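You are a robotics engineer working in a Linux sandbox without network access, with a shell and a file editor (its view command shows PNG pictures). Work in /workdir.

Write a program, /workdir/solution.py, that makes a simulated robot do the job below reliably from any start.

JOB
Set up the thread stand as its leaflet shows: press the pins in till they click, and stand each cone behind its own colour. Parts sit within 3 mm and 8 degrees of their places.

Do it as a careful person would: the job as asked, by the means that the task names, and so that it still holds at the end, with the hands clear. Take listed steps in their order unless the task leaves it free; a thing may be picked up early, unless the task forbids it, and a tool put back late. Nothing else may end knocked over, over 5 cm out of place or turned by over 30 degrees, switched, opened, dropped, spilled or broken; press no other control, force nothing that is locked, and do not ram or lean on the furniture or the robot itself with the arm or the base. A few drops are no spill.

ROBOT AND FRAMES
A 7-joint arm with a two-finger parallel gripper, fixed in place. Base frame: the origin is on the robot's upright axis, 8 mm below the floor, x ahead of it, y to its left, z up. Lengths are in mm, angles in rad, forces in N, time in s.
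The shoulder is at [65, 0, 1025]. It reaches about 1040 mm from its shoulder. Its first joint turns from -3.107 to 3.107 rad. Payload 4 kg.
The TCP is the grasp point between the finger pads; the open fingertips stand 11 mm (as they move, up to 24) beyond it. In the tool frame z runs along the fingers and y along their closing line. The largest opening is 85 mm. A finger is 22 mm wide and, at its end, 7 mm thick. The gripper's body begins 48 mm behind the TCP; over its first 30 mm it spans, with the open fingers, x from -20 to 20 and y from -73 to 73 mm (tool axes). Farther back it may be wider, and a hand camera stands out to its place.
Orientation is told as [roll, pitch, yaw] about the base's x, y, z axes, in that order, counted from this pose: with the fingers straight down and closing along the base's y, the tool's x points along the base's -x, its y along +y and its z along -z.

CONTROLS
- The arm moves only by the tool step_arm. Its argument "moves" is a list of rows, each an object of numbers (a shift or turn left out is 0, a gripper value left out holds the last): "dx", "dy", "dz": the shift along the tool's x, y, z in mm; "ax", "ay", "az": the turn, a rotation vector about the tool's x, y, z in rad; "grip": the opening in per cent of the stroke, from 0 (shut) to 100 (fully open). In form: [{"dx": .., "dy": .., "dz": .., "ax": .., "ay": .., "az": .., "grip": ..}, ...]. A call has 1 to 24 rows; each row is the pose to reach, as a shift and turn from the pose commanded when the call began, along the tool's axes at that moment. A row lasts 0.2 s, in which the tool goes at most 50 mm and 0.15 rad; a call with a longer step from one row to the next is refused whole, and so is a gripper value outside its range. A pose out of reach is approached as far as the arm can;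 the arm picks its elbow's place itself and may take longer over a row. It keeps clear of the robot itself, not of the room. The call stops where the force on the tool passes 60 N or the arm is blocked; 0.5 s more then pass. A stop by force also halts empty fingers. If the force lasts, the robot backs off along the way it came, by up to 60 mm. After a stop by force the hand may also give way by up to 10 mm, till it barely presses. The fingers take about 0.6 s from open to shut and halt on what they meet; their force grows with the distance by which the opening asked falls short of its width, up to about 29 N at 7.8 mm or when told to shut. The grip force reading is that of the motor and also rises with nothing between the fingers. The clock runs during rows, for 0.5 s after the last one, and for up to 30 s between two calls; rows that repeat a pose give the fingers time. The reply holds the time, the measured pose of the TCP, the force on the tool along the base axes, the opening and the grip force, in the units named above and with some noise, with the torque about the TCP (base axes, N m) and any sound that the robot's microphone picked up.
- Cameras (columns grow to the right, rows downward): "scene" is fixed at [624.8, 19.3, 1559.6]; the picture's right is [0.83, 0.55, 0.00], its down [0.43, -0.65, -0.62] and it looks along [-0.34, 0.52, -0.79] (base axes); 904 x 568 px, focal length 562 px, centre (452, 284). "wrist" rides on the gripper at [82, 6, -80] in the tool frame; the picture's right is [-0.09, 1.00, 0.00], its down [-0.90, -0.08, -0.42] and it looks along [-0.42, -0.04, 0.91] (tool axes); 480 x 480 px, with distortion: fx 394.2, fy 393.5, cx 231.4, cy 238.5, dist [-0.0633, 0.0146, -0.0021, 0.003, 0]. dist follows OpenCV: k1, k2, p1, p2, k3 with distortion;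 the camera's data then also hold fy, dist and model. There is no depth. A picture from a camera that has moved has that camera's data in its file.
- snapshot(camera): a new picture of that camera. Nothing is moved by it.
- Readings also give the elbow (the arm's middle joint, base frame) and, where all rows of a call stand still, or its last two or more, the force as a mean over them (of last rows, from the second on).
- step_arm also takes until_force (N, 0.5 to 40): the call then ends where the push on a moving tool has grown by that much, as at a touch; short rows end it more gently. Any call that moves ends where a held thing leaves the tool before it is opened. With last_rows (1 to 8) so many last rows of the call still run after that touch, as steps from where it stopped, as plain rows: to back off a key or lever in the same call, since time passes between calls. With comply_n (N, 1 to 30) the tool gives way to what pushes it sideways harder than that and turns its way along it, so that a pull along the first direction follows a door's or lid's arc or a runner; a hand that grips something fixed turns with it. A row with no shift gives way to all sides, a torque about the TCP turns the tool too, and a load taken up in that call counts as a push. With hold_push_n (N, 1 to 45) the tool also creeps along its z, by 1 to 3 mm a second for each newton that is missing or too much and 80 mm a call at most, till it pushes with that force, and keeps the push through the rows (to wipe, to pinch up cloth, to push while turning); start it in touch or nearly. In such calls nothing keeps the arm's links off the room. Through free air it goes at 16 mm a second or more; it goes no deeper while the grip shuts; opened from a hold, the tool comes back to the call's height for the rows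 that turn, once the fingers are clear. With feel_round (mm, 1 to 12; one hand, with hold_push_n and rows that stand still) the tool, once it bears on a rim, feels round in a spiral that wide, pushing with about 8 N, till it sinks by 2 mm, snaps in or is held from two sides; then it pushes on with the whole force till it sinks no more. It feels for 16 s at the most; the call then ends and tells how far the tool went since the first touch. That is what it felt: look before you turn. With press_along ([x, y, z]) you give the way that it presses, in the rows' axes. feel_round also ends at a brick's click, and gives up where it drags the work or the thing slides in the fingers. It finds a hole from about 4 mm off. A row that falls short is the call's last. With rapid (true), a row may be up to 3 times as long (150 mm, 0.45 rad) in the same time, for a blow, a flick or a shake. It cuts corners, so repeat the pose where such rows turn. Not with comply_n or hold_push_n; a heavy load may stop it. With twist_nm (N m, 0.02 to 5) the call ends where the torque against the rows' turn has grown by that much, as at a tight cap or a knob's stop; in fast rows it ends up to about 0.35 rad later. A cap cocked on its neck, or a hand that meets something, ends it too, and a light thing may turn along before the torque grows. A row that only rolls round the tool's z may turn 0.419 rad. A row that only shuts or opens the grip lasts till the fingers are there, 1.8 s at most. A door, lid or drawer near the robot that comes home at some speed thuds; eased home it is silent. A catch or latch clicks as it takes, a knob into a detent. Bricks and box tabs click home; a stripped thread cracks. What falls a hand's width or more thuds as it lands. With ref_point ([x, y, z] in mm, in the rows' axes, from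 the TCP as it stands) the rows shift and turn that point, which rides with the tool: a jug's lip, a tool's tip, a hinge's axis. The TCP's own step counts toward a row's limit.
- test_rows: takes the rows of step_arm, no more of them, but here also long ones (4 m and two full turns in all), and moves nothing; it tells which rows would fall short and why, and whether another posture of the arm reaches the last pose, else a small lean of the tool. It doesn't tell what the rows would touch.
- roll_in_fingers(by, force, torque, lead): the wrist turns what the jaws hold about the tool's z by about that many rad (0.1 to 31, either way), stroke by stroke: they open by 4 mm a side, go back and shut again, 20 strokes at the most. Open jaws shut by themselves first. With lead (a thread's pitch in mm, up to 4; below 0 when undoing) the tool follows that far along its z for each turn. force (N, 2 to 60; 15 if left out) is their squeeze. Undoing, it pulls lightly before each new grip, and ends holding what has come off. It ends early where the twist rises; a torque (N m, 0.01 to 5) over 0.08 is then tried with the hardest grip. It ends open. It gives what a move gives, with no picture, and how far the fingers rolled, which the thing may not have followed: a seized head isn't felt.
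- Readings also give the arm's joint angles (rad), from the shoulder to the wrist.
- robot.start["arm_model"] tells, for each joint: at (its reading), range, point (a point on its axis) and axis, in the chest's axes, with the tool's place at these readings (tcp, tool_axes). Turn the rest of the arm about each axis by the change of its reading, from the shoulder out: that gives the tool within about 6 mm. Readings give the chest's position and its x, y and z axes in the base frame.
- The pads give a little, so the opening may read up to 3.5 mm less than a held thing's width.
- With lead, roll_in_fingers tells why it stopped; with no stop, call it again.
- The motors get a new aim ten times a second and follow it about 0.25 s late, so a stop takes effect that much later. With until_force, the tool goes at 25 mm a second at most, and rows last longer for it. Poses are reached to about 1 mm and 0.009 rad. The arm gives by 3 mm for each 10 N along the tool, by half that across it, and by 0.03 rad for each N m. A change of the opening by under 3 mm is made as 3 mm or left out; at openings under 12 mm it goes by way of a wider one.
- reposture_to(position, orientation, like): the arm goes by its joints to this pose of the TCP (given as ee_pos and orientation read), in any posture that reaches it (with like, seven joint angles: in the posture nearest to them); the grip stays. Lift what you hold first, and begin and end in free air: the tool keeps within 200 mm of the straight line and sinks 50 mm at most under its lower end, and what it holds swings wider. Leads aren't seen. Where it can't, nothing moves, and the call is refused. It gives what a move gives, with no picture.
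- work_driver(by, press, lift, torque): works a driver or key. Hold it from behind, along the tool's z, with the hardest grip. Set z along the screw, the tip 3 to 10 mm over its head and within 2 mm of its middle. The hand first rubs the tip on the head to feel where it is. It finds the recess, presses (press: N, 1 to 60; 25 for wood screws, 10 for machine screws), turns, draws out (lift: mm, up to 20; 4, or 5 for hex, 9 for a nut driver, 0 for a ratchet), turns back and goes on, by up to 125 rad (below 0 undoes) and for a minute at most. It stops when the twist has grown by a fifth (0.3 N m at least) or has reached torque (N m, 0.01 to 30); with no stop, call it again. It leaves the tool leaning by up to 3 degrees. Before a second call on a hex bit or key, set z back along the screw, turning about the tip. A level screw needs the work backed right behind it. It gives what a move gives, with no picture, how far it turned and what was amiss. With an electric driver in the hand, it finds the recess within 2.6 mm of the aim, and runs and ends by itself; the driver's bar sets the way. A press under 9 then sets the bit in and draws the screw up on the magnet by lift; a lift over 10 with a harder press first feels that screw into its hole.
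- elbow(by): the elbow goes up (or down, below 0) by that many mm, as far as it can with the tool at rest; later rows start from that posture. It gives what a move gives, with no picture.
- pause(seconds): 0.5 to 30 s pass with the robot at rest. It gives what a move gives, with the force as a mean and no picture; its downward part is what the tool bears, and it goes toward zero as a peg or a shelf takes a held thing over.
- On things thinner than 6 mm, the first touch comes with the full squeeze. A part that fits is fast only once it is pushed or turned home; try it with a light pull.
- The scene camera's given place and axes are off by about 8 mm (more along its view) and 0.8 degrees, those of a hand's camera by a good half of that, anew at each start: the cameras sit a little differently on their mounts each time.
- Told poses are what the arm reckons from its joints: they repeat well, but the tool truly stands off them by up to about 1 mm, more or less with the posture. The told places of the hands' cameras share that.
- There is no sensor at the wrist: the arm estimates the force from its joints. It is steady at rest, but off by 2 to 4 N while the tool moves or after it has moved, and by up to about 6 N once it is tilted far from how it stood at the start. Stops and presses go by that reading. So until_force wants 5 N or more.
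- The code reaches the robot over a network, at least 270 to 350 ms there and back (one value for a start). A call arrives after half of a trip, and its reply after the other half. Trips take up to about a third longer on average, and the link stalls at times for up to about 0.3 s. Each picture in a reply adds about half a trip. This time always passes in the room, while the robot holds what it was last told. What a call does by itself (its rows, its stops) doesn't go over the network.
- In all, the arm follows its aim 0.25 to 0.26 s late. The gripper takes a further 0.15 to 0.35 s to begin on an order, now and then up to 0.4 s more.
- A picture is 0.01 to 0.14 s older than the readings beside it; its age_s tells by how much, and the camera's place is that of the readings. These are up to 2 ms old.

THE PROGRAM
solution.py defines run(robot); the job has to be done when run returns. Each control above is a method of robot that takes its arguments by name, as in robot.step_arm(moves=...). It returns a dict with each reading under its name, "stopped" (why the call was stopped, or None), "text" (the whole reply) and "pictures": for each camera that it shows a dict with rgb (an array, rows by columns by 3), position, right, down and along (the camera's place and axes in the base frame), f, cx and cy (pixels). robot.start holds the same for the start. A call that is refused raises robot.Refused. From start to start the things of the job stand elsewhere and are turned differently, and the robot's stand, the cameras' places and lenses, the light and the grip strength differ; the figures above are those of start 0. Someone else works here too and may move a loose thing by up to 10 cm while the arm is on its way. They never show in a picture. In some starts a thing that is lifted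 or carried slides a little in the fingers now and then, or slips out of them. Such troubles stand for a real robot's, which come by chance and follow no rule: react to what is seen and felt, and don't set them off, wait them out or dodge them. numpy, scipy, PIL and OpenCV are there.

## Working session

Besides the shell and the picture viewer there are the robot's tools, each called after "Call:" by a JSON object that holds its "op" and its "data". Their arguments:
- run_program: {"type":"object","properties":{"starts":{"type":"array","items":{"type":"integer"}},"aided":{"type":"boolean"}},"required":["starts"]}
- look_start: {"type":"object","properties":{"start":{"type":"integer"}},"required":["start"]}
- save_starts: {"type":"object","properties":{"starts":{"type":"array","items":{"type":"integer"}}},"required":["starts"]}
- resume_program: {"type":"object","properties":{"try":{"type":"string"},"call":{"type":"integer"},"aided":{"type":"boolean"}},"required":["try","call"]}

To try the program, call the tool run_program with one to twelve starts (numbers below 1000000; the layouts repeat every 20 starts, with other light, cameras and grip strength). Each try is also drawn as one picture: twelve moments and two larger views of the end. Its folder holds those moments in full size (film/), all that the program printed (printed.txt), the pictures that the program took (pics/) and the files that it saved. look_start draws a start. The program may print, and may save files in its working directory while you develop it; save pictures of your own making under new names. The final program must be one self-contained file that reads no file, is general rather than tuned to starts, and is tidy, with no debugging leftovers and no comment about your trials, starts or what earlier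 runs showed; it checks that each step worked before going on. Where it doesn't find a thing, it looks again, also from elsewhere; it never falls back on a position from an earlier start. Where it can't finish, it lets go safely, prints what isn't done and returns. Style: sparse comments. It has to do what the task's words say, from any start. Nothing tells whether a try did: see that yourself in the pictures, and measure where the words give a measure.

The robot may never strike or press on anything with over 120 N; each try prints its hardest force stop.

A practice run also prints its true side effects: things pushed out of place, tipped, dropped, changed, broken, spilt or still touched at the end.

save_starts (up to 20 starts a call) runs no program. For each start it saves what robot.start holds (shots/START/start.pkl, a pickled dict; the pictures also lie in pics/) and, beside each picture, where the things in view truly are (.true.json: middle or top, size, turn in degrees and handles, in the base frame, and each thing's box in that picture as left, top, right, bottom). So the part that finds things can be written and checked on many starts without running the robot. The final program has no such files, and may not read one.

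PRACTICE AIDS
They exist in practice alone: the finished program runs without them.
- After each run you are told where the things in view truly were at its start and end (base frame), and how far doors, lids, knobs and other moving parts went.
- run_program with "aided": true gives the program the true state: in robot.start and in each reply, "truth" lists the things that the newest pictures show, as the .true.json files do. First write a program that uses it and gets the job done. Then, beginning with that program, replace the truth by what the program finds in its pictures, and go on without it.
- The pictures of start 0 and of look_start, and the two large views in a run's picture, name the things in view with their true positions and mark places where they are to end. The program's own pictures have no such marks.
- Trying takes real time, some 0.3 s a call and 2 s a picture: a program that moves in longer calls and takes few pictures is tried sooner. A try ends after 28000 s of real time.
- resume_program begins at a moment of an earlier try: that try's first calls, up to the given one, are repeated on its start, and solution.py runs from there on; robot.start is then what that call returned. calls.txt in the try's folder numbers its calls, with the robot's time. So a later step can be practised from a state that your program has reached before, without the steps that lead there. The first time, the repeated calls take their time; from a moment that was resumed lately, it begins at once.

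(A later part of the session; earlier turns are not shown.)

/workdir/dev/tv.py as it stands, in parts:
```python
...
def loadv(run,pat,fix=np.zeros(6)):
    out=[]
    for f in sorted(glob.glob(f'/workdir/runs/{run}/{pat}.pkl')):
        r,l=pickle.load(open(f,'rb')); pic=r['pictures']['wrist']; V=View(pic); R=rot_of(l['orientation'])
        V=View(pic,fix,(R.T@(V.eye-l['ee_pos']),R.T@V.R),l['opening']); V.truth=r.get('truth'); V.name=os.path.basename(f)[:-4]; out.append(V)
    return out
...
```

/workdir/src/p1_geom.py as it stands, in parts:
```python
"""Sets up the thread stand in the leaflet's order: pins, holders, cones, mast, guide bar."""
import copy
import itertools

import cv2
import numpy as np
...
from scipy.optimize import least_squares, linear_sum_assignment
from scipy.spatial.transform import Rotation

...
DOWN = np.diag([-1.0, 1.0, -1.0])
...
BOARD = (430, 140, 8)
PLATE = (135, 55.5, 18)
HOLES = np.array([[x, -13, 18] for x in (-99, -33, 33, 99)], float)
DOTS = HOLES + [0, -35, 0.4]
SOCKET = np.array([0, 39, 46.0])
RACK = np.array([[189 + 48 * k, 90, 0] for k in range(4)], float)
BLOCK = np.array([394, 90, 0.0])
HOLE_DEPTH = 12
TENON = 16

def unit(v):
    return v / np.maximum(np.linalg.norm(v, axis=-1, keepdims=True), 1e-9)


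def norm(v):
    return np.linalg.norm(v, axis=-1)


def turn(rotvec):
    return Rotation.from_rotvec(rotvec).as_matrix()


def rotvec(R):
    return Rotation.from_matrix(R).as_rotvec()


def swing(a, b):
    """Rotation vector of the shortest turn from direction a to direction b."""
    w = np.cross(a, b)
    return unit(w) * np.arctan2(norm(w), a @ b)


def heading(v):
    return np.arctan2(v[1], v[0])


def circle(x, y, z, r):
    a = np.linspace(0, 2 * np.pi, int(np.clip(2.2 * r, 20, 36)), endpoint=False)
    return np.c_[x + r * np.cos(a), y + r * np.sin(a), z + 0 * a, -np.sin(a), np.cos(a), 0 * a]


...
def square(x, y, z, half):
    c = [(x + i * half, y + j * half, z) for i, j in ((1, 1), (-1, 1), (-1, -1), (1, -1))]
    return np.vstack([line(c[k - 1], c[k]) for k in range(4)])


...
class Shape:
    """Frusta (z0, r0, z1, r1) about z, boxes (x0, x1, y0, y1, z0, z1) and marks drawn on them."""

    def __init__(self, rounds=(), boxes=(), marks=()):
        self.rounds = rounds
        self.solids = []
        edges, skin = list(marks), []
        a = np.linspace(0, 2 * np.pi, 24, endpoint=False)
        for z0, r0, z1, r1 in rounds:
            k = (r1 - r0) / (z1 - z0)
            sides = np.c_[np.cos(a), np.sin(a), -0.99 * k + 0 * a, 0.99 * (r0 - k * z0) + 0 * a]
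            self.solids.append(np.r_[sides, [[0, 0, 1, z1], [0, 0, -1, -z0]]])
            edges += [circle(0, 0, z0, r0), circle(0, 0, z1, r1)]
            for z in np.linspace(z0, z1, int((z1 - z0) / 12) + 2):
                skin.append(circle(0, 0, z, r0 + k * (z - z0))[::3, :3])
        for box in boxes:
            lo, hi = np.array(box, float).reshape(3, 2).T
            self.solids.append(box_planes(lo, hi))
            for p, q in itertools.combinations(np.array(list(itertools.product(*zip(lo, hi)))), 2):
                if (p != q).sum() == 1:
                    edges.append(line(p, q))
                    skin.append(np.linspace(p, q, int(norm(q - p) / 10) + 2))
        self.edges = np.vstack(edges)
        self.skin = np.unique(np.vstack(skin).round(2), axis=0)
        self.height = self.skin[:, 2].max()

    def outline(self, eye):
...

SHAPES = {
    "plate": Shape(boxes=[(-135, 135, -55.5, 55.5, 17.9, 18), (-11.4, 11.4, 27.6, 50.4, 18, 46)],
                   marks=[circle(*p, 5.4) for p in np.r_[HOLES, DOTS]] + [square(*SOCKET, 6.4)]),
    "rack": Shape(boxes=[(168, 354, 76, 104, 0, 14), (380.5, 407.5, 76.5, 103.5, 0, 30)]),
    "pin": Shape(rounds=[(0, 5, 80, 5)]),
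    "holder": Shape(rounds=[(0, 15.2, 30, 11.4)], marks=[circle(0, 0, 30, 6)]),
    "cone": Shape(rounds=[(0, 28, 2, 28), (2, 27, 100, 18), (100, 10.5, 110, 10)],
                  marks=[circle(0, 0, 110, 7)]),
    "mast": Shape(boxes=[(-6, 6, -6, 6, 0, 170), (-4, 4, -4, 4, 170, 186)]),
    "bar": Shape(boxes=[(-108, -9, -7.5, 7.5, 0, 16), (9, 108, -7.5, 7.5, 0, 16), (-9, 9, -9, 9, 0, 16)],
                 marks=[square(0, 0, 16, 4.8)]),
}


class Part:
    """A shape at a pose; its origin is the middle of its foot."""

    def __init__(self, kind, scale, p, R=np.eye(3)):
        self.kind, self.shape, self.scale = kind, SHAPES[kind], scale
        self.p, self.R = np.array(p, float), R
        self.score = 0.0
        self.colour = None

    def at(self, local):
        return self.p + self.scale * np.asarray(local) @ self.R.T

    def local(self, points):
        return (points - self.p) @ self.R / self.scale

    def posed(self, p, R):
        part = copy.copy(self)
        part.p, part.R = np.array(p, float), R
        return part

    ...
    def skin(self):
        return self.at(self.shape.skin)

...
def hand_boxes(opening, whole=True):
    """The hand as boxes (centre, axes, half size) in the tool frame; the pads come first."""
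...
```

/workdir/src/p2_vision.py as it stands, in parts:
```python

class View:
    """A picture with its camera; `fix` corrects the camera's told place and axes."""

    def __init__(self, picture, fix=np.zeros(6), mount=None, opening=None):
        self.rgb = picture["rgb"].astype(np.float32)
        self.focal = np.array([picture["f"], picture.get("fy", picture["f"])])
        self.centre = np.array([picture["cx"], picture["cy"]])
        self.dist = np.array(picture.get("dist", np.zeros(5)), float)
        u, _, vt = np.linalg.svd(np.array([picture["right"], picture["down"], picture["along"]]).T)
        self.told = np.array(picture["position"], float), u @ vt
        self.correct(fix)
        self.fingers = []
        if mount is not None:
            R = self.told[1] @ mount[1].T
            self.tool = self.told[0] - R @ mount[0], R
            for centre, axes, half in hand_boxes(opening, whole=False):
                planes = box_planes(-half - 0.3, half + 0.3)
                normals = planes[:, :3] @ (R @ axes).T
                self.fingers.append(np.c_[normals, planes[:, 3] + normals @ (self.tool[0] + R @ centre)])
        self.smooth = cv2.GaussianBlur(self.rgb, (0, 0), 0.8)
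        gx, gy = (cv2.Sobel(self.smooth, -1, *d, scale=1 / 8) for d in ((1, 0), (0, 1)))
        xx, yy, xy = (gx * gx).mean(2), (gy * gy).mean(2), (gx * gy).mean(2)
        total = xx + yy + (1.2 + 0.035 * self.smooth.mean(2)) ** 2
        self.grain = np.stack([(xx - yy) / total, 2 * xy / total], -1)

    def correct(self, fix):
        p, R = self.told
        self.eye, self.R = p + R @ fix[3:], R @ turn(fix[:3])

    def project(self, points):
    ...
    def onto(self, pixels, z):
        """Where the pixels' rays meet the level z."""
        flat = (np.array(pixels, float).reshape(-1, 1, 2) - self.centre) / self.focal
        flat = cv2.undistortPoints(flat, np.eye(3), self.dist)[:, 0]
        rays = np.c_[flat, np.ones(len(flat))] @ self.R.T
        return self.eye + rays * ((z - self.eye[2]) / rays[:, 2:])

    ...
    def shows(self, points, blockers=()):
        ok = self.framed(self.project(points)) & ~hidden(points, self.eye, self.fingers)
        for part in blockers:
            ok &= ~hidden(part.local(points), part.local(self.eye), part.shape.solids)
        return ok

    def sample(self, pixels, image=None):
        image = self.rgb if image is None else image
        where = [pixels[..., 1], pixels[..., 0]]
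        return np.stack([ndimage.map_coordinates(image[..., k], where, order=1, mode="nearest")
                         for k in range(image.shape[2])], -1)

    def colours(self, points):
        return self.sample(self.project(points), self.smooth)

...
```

```bash
cd /workdir && python - <<'EOF'
import re
f='src/p1_geom.py'; t=open(f).read()
a=t.index('SHAPES = {'); b=t.index('class Part:')
t=t[:a]+'''SHAPES = {
    "plate": Shape(boxes=[(-135, 135, -55.5, 55.5, 17.9, 18), (-11.4, 11.4, 27.6, 50.4, 18, 46)],
                   marks=[circle(*p, 5.4) for p in np.r_[HOLES, DOTS]] + [square(*SOCKET, 6.4)]),
    "rack": Shape(boxes=[(167, 355, 75, 105, 0, 16), (379.5, 408.5, 75.5, 104.5, 0, 30)],
                  marks=[square(394, 90, 30, 6.5)]),
    "pin": Shape(rounds=[(0, 5, 80, 5)]),
    "holder": Shape(rounds=[(0, 15, 30, 11.4)], marks=[circle(0, 0, z, 5.4) for z in (0, 30)]),
    "cone": Shape(rounds=[(0, 27.5, 2, 27.5), (2, 26.7, 98.5, 18.5), (98.5, 10.6, 110, 10.2)],
                  marks=[circle(0, 0, 110, 6.9)]),
    "mast": Shape(boxes=[(-5.85, 5.85, -5.85, 5.85, 0, 170), (-3.55, 3.55, -3.55, 3.55, 170, 186)]),
    "bar": Shape(boxes=[(-108, -9, -7, 7, 0, 14), (9, 108, -7, 7, 0, 14), (-9, 9, -9, 9, 0, 15)],
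                 marks=[square(0, 0, z, 4.1) for z in (0, 15)],
                 extras=[(x + dx, 0, 26) for x in HOLES[:, 0] for dx in (-5, 5)]),
}


'''+t[b:]
t=t.replace('def __init__(self, rounds=(), boxes=(), marks=()):','def __init__(self, rounds=(), boxes=(), marks=(), extras=()):')
t=t.replace('''        self.skin = np.unique(np.vstack(skin).round(2), axis=0)
        self.height = self.skin[:, 2].max()
''','''        self.height = np.vstack(skin)[:, 2].max()
        self.skin = np.unique(np.vstack([*skin, *extras]).round(2), axis=0)
''')
t=t.replace('import copy\nimport itertools\n','import copy\nimport functools\nimport itertools\n')
t=t.replace('BLOCK = np.array([394, 90, 0.0])\n','')
open(f,'w').write(t)
f='src/p2_vision.py'; t=open(f).read()
t=t.replace('''        gx, gy = (cv2.Sobel(self.smooth, -1, *d, scale=1 / 8) for d in ((1, 0), (0, 1)))
        xx, yy, xy = (gx * gx).mean(2), (gy * gy).mean(2), (gx * gy).mean(2)
        total = xx + yy + (1.2 + 0.035 * self.smooth.mean(2)) ** 2
        self.grain = np.stack([(xx - yy) / total, 2 * xy / total], -1)
''','''        self.grain = grain_of(self.smooth)
''')
t=t.replace('''class View:''','''def grain_of(image):
    """Edges as vectors of up to unit length, at twice the angle of their normals."""
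    gx, gy = (cv2.Sobel(image, -1, *d, scale=1 / 8) for d in ((1, 0), (0, 1)))
    xx, yy, xy = (gx * gx).mean(2), (gy * gy).mean(2), (gx * gy).mean(2)
    total = xx + yy + (1.2 + 0.035 * image.mean(2)) ** 2
    return np.stack([(xx - yy) / total, 2 * xy / total], -1)


class View:''')
open(f,'w').write(t)
EOF
cat > src/p3_bench.py <<'EOF'


@functools.lru_cache(maxsize=None)
def hand_model(opening):
    centres, axes, halves = map(np.array, zip(*hand_boxes(opening)))
    signs = np.array(list(itertools.product((-1, 1), repeat=3)))
    corners = centres[:, None] + (signs * halves[:, None]) @ axes.transpose(0, 2, 1)
    return centres, axes, halves, corners.reshape(-1, 3)


def hand_distance(points, opening):
    """Distance from the hand to the nearest of the points (tool frame), AMPLE at most."""
    centres, axes, halves, corners = hand_model(round(opening))
    points = points[((points > corners.min(0) - AMPLE) & (points < corners.max(0) + AMPLE)).all(1)]
    outside = abs((points - centres[:, None]) @ axes) - halves[:, None]
    return norm(np.maximum(outside, 0)).min(initial=AMPLE)


class Bench:
    """What is known of the things on the table."""

    def __init__(self):
        self.plate = self.rack = None
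        self.parts = []
        self.backdrop = np.zeros((0, 3))
        self.unexplored = TABLE + 270

    def others(self, *parts):
        return [p for p in (self.plate, self.rack, *self.parts) if p is not None and p not in parts]

    def floor(self, points, margin=0.0):
        """Height of the mat, the felt or the plate under the points."""
        z = np.full(points.shape[:-1], self.rack.p[2] - BOARD[2] * self.rack.scale)
        for frame, size, top in ((self.rack, BOARD, 0), (self.plate, PLATE, PLATE[2])):
            over = (abs(frame.local(points)[..., :2]) < np.add(size[:2], margin)).all(-1)
            z = np.where(over, frame.at(Z * top)[2], z)
        return z

    def rested(self, part):
        """The part, raised or lowered till it rests on what is under its middle."""
        return part.posed(part.p + Z * (self.floor(part.middle) - part.skin[:, 2].min()), part.R)

    def gaps(self, poses, opening, held=None, ignore=()):
        """For each pose, the room in mm round the hand and what it holds."""
        cloud = np.vstack([self.backdrop] + [part.skin for part in self.others(*ignore)])
        corners = hand_model(round(opening))[3]
        tree = KDTree(cloud) if held else None
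        gaps = []
        for p, R in poses:
            hand = p + corners @ R.T
            gap = min(hand_distance((cloud - p) @ R, opening), hand[:, 2].min() - self.unexplored)
            if self.rack:
                gap = min(gap, 4 * (hand[:, 2] - self.floor(hand, 3)).min())
            if held:
                load = p + held.skin @ R.T
                gap = min(gap, tree.query(load)[0].min(), (load[:, 2] - self.floor(load)).min())
            gaps.append(gap)
        return np.array(gaps)
EOF
cat > src/p4_find.py <<'EOF'


def hue(colour):
    """A colour's hue and saturation as a complex number."""
    return colour @ np.exp(2j * np.pi * np.arange(3) / 3) / (colour.sum(-1) + 10)


def find_plate(view):
    """The plate, known by its row of four holes with coloured dots in front."""
    grey = view.smooth.max(2)
    paper = cv2.morphologyEx(grey, cv2.MORPH_CLOSE, cv2.getStructuringElement(cv2.MORPH_ELLIPSE, (29, 29)))
    _, _, stats, centres = cv2.connectedComponentsWithStats(((grey < 0.6 * paper) & (paper > 80)).astype(np.uint8))
    area = stats[:, 4]
    centres = centres[(area > 12) & (area < 600) & (area > 0.55 * stats[:, 2] * stats[:, 3])]
    if len(centres) < 4:
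        return None
    spots = view.onto(centres, view.eye[2] - 1) - view.eye
    best, least = None, 0.02
    for a, b in itertools.permutations(spots, 2):
        pitch = norm(b - a) / 3
        if not 0.08 < pitch < 0.6 or any(norm(spots - a - (b - a) * k / 3).min() > 0.04 * pitch for k in (1, 2)):
            continue
        plate = Part("plate", 0.96, np.zeros(3), turn(Z * heading(b - a)))
        plate.p = view.eye + (a + b) / 2 * 66 * plate.scale / pitch - plate.at(HOLES.mean(0))
        dots, white = (view.colours(plate.at(at)) for at in (DOTS, (DOTS + HOLES) / 2))
        colourful = abs(hue(dots) - hue(white)).min()
        if colourful > least and view.shows(plate.at(DOTS)).all() and (dots.min(1) < white.min(1)).all():
            between = view.colours(plate.at((DOTS[1:] + DOTS[:-1]) / 2))
            if between.min() > 0.75 * white.min():
                best, least = plate, colourful
    return best


def spot_centre(view, centre, radius):
    """The pixel at the middle of a dark disc that lies level near the given centre."""
    rays = circle(0, 0, 0, 16)[:, :3] / 16
    t = np.linspace(0.3, 1.55, 41) * radius
    for _ in range(3):
        profile = view.sample(view.project(centre + rays[:, None] * t[:, None])).sum(2)
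        slope = ndimage.gaussian_filter1d(profile, 2.5, axis=1, order=1, mode="nearest")
        weight = np.maximum(slope - slope.max(1, keepdims=True) / 2, 0) + 1e-9
        rim = weight @ t / weight.sum(1)
        ring = least_squares(lambda x: rays[:, :2] @ x[:2] + x[2] - rim, [0, 0, radius], loss="cauchy", f_scale=0.2)
        centre = centre + [*ring.x[:2], 0]
    return view.project(centre)


def calibrate(sightings):
    """The camera's correction, the plate and the misfit in pixels, from (view, rough plate) pairs."""
    marks = np.r_[HOLES, DOTS]
    seen = [[spot_centre(view, p, 5.2) for p in plate.at(marks)] for view, plate in sightings]
    rough = sightings[0][1]

    def plate_of(x):
        return Part("plate", x[10], x[6:9], turn(Z * x[9]))

    def misfit(x):
        for view, _ in sightings:
            view.correct(x[:6])
        pixels = [view.project(plate_of(x).at(marks)) for view, _ in sightings]
        return np.r_[np.ravel(np.subtract(pixels, seen)), 10 * x[:3], 0.02 * x[3:6]]

    first = np.r_[np.zeros(6), rough.p, heading(rough.R[:, 0]), rough.scale]
    x = least_squares(misfit, first, x_scale="jac").x
    x = least_squares(misfit, x, x_scale="jac", loss="cauchy", f_scale=0.5).x
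    return x[:6], plate_of(x), np.median(abs(misfit(x)))
EOF
git mv 2>/dev/null; cat > src/p5_arm.py <<'EOF'


class Trouble(Exception):
    """A step did not go as planned."""


def attitude(roll, pitch, yaw):
    return Rotation.from_euler("xyz", [roll, pitch, yaw]).as_matrix() @ DOWN


def raised(pose, by):
    return pose[0] + Z * by, pose[1]


class Arm:
    """Moves the tool to poses (position, axes) in the base frame, clear of the bench's things."""

    UPPER, FORE, HAND = 421, 314, 310

    def __init__(self, robot, bench):
        self.robot, self.bench = robot, bench
        self.reading = start = robot.start
        self.shoulder = np.add(start["chest position"], start["arm_model"]["point"][1])
        self.pose = p, R = self.measured
        camera = View(start["pictures"]["wrist"])
        self.mount = R.T @ (camera.eye - p), R.T @ camera.R
        self.fix = np.zeros(6)
        self.held = None
        self.clicked = False

    @property
    def measured(self):
        return np.array(self.reading["ee_pos"], float), attitude(*self.reading["orientation"])

    @property
    def opening(self):
        return self.reading["opening"]

    def snap(self):
        picture = self.robot.snapshot(camera="wrist")["pictures"]["wrist"]
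        return View(picture, self.fix, self.mount, self.opening)

    def wrist(self, pose):
        return pose[0] - self.HAND * pose[1][:, 2] - self.shoulder

    def high_elbow(self, wrist):
        out = unit(wrist)
        along = min((self.UPPER ** 2 - self.FORE ** 2 + wrist @ wrist) / (2 * norm(wrist)), self.UPPER)
        return along * out + np.sqrt(self.UPPER ** 2 - along ** 2) * unit(Z - out[2] * out)

    def strain(self, pose):
        """How near the joints are to their limits: 0 at ease, 1 where the reach ends."""
        wrist, R = self.wrist(pose), pose[1]
        fore = unit(wrist - self.high_elbow(wrist))
        hinge = unit(np.cross(fore, R[:, 2]))
        bend, twist, roll = np.arccos(np.clip(
            [fore @ R[:, 2], hinge @ unit(np.cross(Z, wrist)), -hinge @ R[:, 1]], -1, 1))
        return max(0, (norm(wrist) - 650) / 72, (340 - norm(wrist)) / 65, (0.6 - bend) / 0.35,
                   (bend - 1.7) / 0.27, (twist - 0.9) / 0.9, (roll - 2.1) / 0.65)

    def within_reach(self, pose):
        wrist = self.wrist(pose)
        return pose[0] + unit(wrist) * (np.clip(norm(wrist), 276, 721) - norm(wrist)), pose[1]

    def lean_and_yaw(self, pose):
        """The tool's lean, and its yaw as the last joint has to count it."""
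        lean = swing(-Z, pose[1][:, 2])
        bearing = heading(self.wrist(pose))
        return np.r_[lean, bearing - (bearing - heading(turn(-lean) @ -pose[1][:, 0])) % (2 * np.pi)]

    def between(self, a, b, stride=42.0):
        """Poses from a (left out) to b, with a soft start and end."""
        first, last = self.lean_and_yaw(a), self.lean_and_yaw(b)
        if norm(rotvec(a[1].T @ b[1])) < 0.2 and norm(b[0] - a[0]) < 100:
            last[3] = first[3] + (last[3] - first[3] + np.pi) % (2 * np.pi) - np.pi
        n = int(max(norm(b[0] - a[0]) / stride, norm(last - first) / 0.12)) + 1
        shares = [1.0] if n == 1 else np.r_[np.arange(n) + 0.5, n] / n
        return [(a[0] + t * (b[0] - a[0]), turn(x[:3]) @ attitude(0, 0, x[3]))
                for t in shares for x in [first + t * (last - first)]]

    def route(self, start, goal, opening, held=None, ignore=()):
        """Poses that lead up, across and down to the goal, or None."""
        ends = self.bench.gaps([start, goal], opening, held, ignore)
        if ends[1] < TIGHT or self.strain(goal) > 1:
            return None
        limit = max(1.1, self.strain(start) + 0.1)
        for room, rise in itertools.product((AMPLE - 1, 10), (0, 30, 60, 100, 140, 190, 240)):
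            z = max(start[0][2], goal[0][2]) + rise
            corners = [start, raised(start, z - start[0][2]), raised(goal, z - goal[0][2]), goal]
            path = []
            for a, b, need in zip(corners, corners[1:], (min(TIGHT, ends[0] - 1), room, TIGHT)):
                if need == room or norm(a[0] - b[0]) > 0.01:
                    fine = [self.within_reach(pose) for pose in self.between(a, b, 20)]
                    if max(map(self.strain, fine)) > limit or self.bench.gaps(fine, opening, held, ignore).min() < need:
                        break
                    path += [self.within_reach(pose) for pose in self.between(a, b)]
            else:
                return path + [goal]
        return None

    def step(self, poses, opening=None, **options):
        """One call of step_arm; tells why it stopped early, if it did."""
        p, R = self.pose
        rows = [dict(zip(("dx", "dy", "dz", "ax", "ay", "az"), np.r_[R.T @ (q - p), rotvec(R.T @ Q)].tolist()))
                for q, Q in poses]
        if opening is not None:
            rows = [dict(row, grip=float(np.clip(opening / 0.85, 0, 100))) for row in rows]
        self.reading = reply = self.robot.step_arm(moves=rows, **options)
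        self.clicked |= any(word in str(reply.get("heard")) for word in ("snap", "click"))
        stopped = reply["stopped"] or next((key for key in reply if key.startswith("out of reach")), None)
        self.pose = poses[-1]
        if stopped and "row's line" in stopped:
            way = unit(self.pose[0] - p)
            self.pose = p + way * (way @ (self.measured[0] - p)), self.pose[1]
        elif stopped or "hold_push_n" in options:
            self.pose = self.measured
        if self.held and self.opening < 4:
            raise Trouble(f"the {self.held.kind} slipped out of the fingers")
        return stopped

    def follow(self, poses, opening=None):
        for k in range(0, len(poses), 22):
            stopped = self.step(poses[k:k + 22], opening)
            if stopped:
                raise Trouble(f"the arm did not get there ({stopped})")

    def go(self, goal, opening=None):
        self.follow(self.between(self.pose, goal) + [goal], opening)

    def touch(self, goal, force):
        """Goes slowly toward the goal; tells how far short of it something stopped the hand."""
        stopped = self.step(self.between(self.pose, goal, max(4, norm(goal[0] - self.pose[0]) / 20)),
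                            until_force=force)
        return norm(goal[0] - self.pose[0]) if stopped else 0.0

    def grip(self, opening):
        self.step([self.pose] * 3, opening)

    def travel(self, goal):
        sag = self.shoulder[2] + self.high_elbow(self.wrist(self.pose))[2] - self.reading["elbow"][2]
        if sag > 25:
            self.reading = self.robot.elbow(by=float(sag - 4))
        path = self.route(self.pose, goal, self.opening, self.held)
        if path is None:
            raise Trouble("no free way for the hand")
        self.follow(path)
        p, R = self.measured
        if norm(p - goal[0]) > 1.5 or norm(rotvec(R.T @ goal[1])) > 0.012:
            self.pose = p, R
            self.go(goal)

    def look(self, target, distance, yaw=None, pitch=0.3, roll=0.0):
        """A picture of the target, taken as nearly in the wished attitude as the arm can."""
        sight = self.mount[0] + distance * self.mount[1] @ unit(np.array([0, -0.1, 1]))
        wish = self.lean_and_yaw(self.pose)[3] if yaw is None else yaw
        choices = []
        for change in itertools.product(np.arange(-3, 4) * 0.2, np.arange(-3, 4) * 0.2, np.arange(-6, 7) * 0.5):
            R = attitude(*np.add(change, [roll, pitch, wish]))
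            pose = self.within_reach((target - R @ sight, R))
            shift, strain = norm(pose[0] + R @ sight - target) / distance, self.strain(pose)
            if strain < 1 and shift < 0.25:
                choices.append((norm(np.multiply(change, [1, 1, 0.5])) + 2 * shift + 0.2 * strain, pose))
        for _, pose in sorted(choices, key=lambda choice: choice[0]):
            if self.route(self.pose, pose, self.opening, self.held):
                self.travel(pose)
                return self.snap()
        raise Trouble("no place to look from")
EOF
cat > mk.sh <<'EOF'
#!/bin/sh
# ./mk.sh [extra dev files]
cat /workdir/src/p[1-6]_*.py "$@" > /workdir/solution.py
EOF
chmod +x mk.sh
sed -i 's/^TENON = 16/TENON = 16\n\nTABLE = 750\nAMPLE, TIGHT = 30.0, 2.5/; s/^from scipy.spatial.transform/from scipy.spatial import KDTree\nfrom scipy.spatial.transform/' src/p1_geom.py
sed -i 's/p\[1-5\]_/p[1-6]_/' dev/tv.py
cat > src/p6_job.py <<'EOF'


class Job:
    def __init__(self, robot):
        self.robot = robot
        self.bench = Bench()
        self.arm = Arm(robot, self.bench)

    def sight_plate(self):
        """Looks where the scene camera points, then farther and farther from there."""
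        scene = View(self.robot.start["pictures"]["scene"])
        aim = scene.onto(scene.centre, TABLE)[0]
        fan = [[*(self.arm.shoulder[:2] + r * np.array([np.cos(a), np.sin(a)])), TABLE]
               for r in (450, 650) for a in np.arange(-2.4, 2.5, 0.4)]
        for target in [aim] + sorted(np.array(fan), key=lambda p: norm(p - aim)):
            try:
                view = self.arm.look(target, 430, heading(target - self.arm.shoulder))
            except Trouble:
                continue
            plate = find_plate(view)
            if plate:
                return view, plate
        raise Trouble("the stand's base was not found")

    def measure_plate(self):
        """Sees the plate from several sides, which also tells how the camera sits on the hand."""
        arm, bench = self.arm, self.bench
        sightings = [self.sight_plate()]
        rough = sightings[0][1]
        bench.unexplored = rough.p[2] + 150
        middle, yaw = rough.at([0, -25, 18]), heading(rough.R[:, 0])
        for distance, spin, pitch, roll in ((300, 0, 0.3, 0.3), (290, 0, 0, -0.2), (290, -1.57, 0.6, 0),
                                            (290, -1.57, 0, 0), (300, -3.14, 0.1, 0), (330, -3.14, 0.4, 0.2),
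                                            (330, -2.3, 0.3, 0), (330, -0.8, 0.3, 0)):
            view = arm.look(middle, distance, yaw + spin, pitch, roll)
            plate = find_plate(view)
            if plate:
                sightings.append((view, plate))
            if len(sightings) >= 6:
                arm.fix, bench.plate, misfit = calibrate(sightings)
                if misfit < 0.5:
                    bench.rack = Part("rack", bench.plate.scale, bench.plate.p, bench.plate.R)
                    return
        raise Trouble("the stand's base could not be measured")

    def overview(self):
        board = self.bench.rack
        yaw = heading(board.R[:, 0]) - np.pi / 2
        return [self.arm.look(board.at([x, y, 0]), 400, yaw)
                for x, y in ((-300, 0), (-140, 30), (20, 0), (170, 40), (300, -40), (410, 40))]
EOF
cat > dev/log.py <<'EOF'


import pickle, sys, time, traceback
np.set_printoptions(precision=2, suppress=True, linewidth=170)
_snap = Arm.snap
def snap(self):
    r = self.robot.snapshot(camera="wrist")
    self.count = getattr(self, "count", -1) + 1
    f = sys._getframe(1)
    while f.f_code.co_name in ("look", "<listcomp>"): f = f.f_back
    self.truth = r.get("truth")
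    b = self.bench
    st = lambda p: None if p is None else (p.kind, p.scale, p.p, p.R)
    name = f"v{self.count:03d}_{f.f_code.co_name}"
    pickle.dump((r, self.reading, dict(fix=self.fix, mount=self.mount, pose=self.pose, parts=[st(p) for p in b.others()], held=st(self.held))), open(name + ".pkl", "wb"))
    v = View(r["pictures"]["wrist"], self.fix, self.mount, self.opening)
    v.name = name
    LOG(name)
    return v
Arm.snap = snap
_log = open("log.txt", "w")
def LOG(*a):
    print(*a, file=_log, flush=True)
_step = Arm.step
def step(self, poses, opening=None, **o):
    try:
        return _step(self, poses, opening, **o)
    finally:
        r = self.reading
        f = sys._getframe(1); names = []
        while f and len(names) < 3: names.append(f.f_code.co_name); f = f.f_back
        LOG("  ", "<".join(names), len(poses), o or "", f"t{r['time_s']} p{r['ee_pos']} o{r['orientation']} e{self.measured[0] - self.pose[0]} F{r['contact_force']} w{r['opening']}", "j", np.array(r["joint angles"]), (r["stopped"] or "")[:90],
            {k[:25]: v for k, v in r.items() if k.startswith(("heard", "out of", "the tool went"))} or "")
Arm.step = step
EOF
cat > dev/r1.py <<'EOF'
def run(robot):
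    job = Job(robot); t = time.process_time()
    job.measure_plate(); print(job.arm.fix, job.bench.plate.p, job.bench.plate.scale, job.arm.count, time.process_time() - t)
    job.overview()
    print(job.arm.reading["time_s"], time.process_time() - t)
    LOG(robot.test_rows(moves=[dict(dx=10), dict(dx=-900)]))
    LOG(robot.test_rows(moves=[dict(dx=10)]))
    LOG(robot.elbow(by=-30)); LOG(robot.elbow(by=25))
EOF
./mk.sh dev/log.py dev/r1.py && cat > dev/t3.py <<'EOF'
from tv import *
for s in (0,35,3,8,10,41):
    Vs=loadv(f'005_start{s}','[cs][au]*'); t=time.time()
    S=[(V,find_plate(V)) for V in Vs]; print(''.join('x' if p else '.' for _,p in S),time.time()-t)
    S=[x for x in S if x[1]]; fix,P,m=calibrate(S); print(s,fix,P.p,P.scale,m,time.time()-t)
    pickle.dump((fix,P.scale,heading(P.R[:,0]),P.p),open(f'/workdir/runs/005_start{s}/calib.pkl','wb'))
class Rb: pass
for s in range(20):
    r=Rb(); r.start=pickle.load(open(f'/workdir/shots/{s}/start.pkl','rb')); j=Job(r)
    def tr(pose): 
        print(s,j.arm.pose[0],'%.2f'%j.arm.strain(j.arm.pose),pose[0],j.arm.lean_and_yaw(j.arm.pose)[3:],j.arm.lean_and_yaw(pose),len(j.arm.route(j.arm.pose,pose,85)),time.time()-t); raise KeyError
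    j.arm.travel=tr; t=time.time()
    try: j.sight_plate()
    except KeyError: pass
EOF
cd dev && python t3.py
```

```text
xxxxxxxxxxxx.xx..... 0.4763209819793701
0 [ 0.01  0.01  0.   -3.07 -1.09 -0.59] [283.24 561.13 754.59] 0.925156055163555 0.13135791001644748 0.9083442687988281
xxxx.xxxxxx..xx..... 0.5040891170501709
35 [-0.01  0.01  0.   -1.07  1.7  -1.28] [229.73 495.23 754.06] 0.926116822510858 0.08002274285682631 0.893423318862915
xxxxxx.xxxxx.xx...x. 0.49088048934936523
3 [ 0.   -0.01 -0.   -0.42 -2.72  3.75] [522.73 261.29 755.48] 0.9820909925106291 0.07973384717618615 1.1617491245269775
xxxxxxxxxxxx.xx..... 0.5153119564056396
8 [ 0.01 -0.    0.01 -4.69 -3.16  6.56] [375.64 485.56 740.82] 0.9923542250060733 0.1224485120166463 0.9437575340270996
xxxxx.xxxxxx.xx..... 0.47392725944519043
10 [ 0.    0.01 -0.01  1.62  2.01 -1.44] [377.19 549.66 742.15] 0.9477544922619504 0.09033375121846632 0.8823659420013428
xxxxxxxxxxxx.xxx.x.. 0.48993492126464844
41 [ 0.   -0.   -0.    0.3   1.34 -4.55] [324.54 438.22 752.9 ] 0.9556601275901305 0.14690419361488694 1.188957929611206
0 [ -25.1  376.  1082.8] 0.00 [ 244.05  538.27 1079.07] [-0.] [-0.07  0.08  0.    0.71] 11 0.10271549224853516
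1 [ 232.8  396.8 1000.7] 0.00 [ 369.13  414.73 1078.76] [0.] [-0.1   0.01  0.   -4.8 ] 45 0.11029314994812012
2 [  63.7  490.4 1016. ] 0.00 [ 398.13  372.13 1078.82] [0.] [-0.1   0.02  0.   -4.86] 46 0.1131901741027832
3 [ 471.   270.6 1007.7] 0.69 [ 498.12  271.65 1069.07] [-0.] [-0.09  0.04  0.   -5.13] 48 0.11397695541381836
4 [337.7 256.5 997.5] 0.43 [ 390.83  427.09 1080.52] [0.] [-0.1   0.01  0.   -4.82] 46 0.11492538452148438
5 [ 429.3  163.1 1090.7] 0.95 [ 425.29  397.4  1075.76] [0.] [-0.1   0.02  0.   -4.88] 44 0.11145663261413574
6 [  71.3  414.3 1078.5] 0.00 [ 227.29  513.35 1081.78] [0.] [-0.1  -0.02  0.   -4.47] 41 0.10948348045349121
7 [ 470.9  270.8 1041.7] 0.69 [ 389.76  356.25 1074.67] [0.] [-0.1   0.02  0.   -4.88] 44 0.11537528038024902
8 [ 340.9  308.3 1046.1] 0.30 [ 469.12  311.02 1074.56] [-0.] [-0.09  0.03  0.   -5.06] 46 0.11361813545227051
9 [ 389.7  338.9 1028.7] 0.36 [ 432.43  372.19 1083.54] [0.] [-0.1   0.02  0.   -4.91] 46 0.11396956443786621
10 [ 144.6  417.9 1003. ] 0.00 [ 331.39  529.04 1082.75] [0.] [-0.1  -0.    0.   -4.68] 45 0.11281013488769531
11 [ 351.7  338.8 1031.2] 0.26 [ 409.59  367.4  1072.25] [0.] [-0.1   0.02  0.   -4.87] 44 0.11559605598449707
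12 [ 198.6  319.1 1101.2] 0.00 [ 290.6   447.78 1071.86] [0.] [-0.1  -0.01  0.   -4.62] 42 0.11636042594909668
13 [ 483.3  248.8 1057.3] 0.77 [ 310.39  438.78 1074.9 ] [0.] [-0.16  0.26  0.    0.55] 10 0.10297751426696777
14 [ 241.   391.6 1088. ] 0.00 [ 340.94  418.55 1081.32] [0.] [-0.3   0.03  0.   -4.82] 44 0.11236906051635742
15 [ 373.1  354.6 1035.7] 0.28 [ 296.63  418.75 1079.52] [0.] [-0.05  0.09  0.    0.55] 10 0.10170865058898926
16 [ 101.6  448.4 1063.7] 0.00 [ 280.86  530.84 1076.59] [-0.] [-0.1  -0.01  0.   -4.6 ] 42 0.11055731773376465
17 [ 449.8  167.1 1057.3] 0.96 [ 414.94  411.37 1084.95] [-0.] [-0.03  0.09  0.    0.35] 9 0.10236263275146484
18 [ 458.    42.7 1071.2] 1.42 [ 368.87  375.82 1068.99] [0.] [-0.1   0.01  0.   -4.84] 44 0.10901498794555664
19 [107.4 470.1 996.6] 0.00 [ 278.26  483.6  1089.12] [0.] [-0.06  0.08  0.    0.64] 12 0.10399293899536133
```

```bash
cd /workdir && python - <<'EOF'
f='src/p6_job.py'; t=open(f).read()
t=t.replace("heading(target - self.arm.shoulder))","heading(target - self.arm.shoulder) - np.pi / 2)")
t=t.replace("        sightings = [self.sight_plate()]","        arm.unwind()\n        sightings = [self.sight_plate()]")
open(f,'w').write(t)
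f='src/p5_arm.py'; t=open(f).read()
t=t.replace('''    def travel(self, goal):''','''    def unwind(self):
        """Turns the last joint away from the end of its range."""
        (p, R), roll = self.pose, self.reading["joint angles"][6]
        if abs(roll) > 2.5:
            self.follow([(p, R @ turn(Z * np.sign(roll) * 0.12 * k)) for k in range(1, 7)])

    def travel(self, goal):''')
open(f,'w').write(t)
EOF
./mk.sh dev/log.py dev/r1.py
```

```text
(no output)
```

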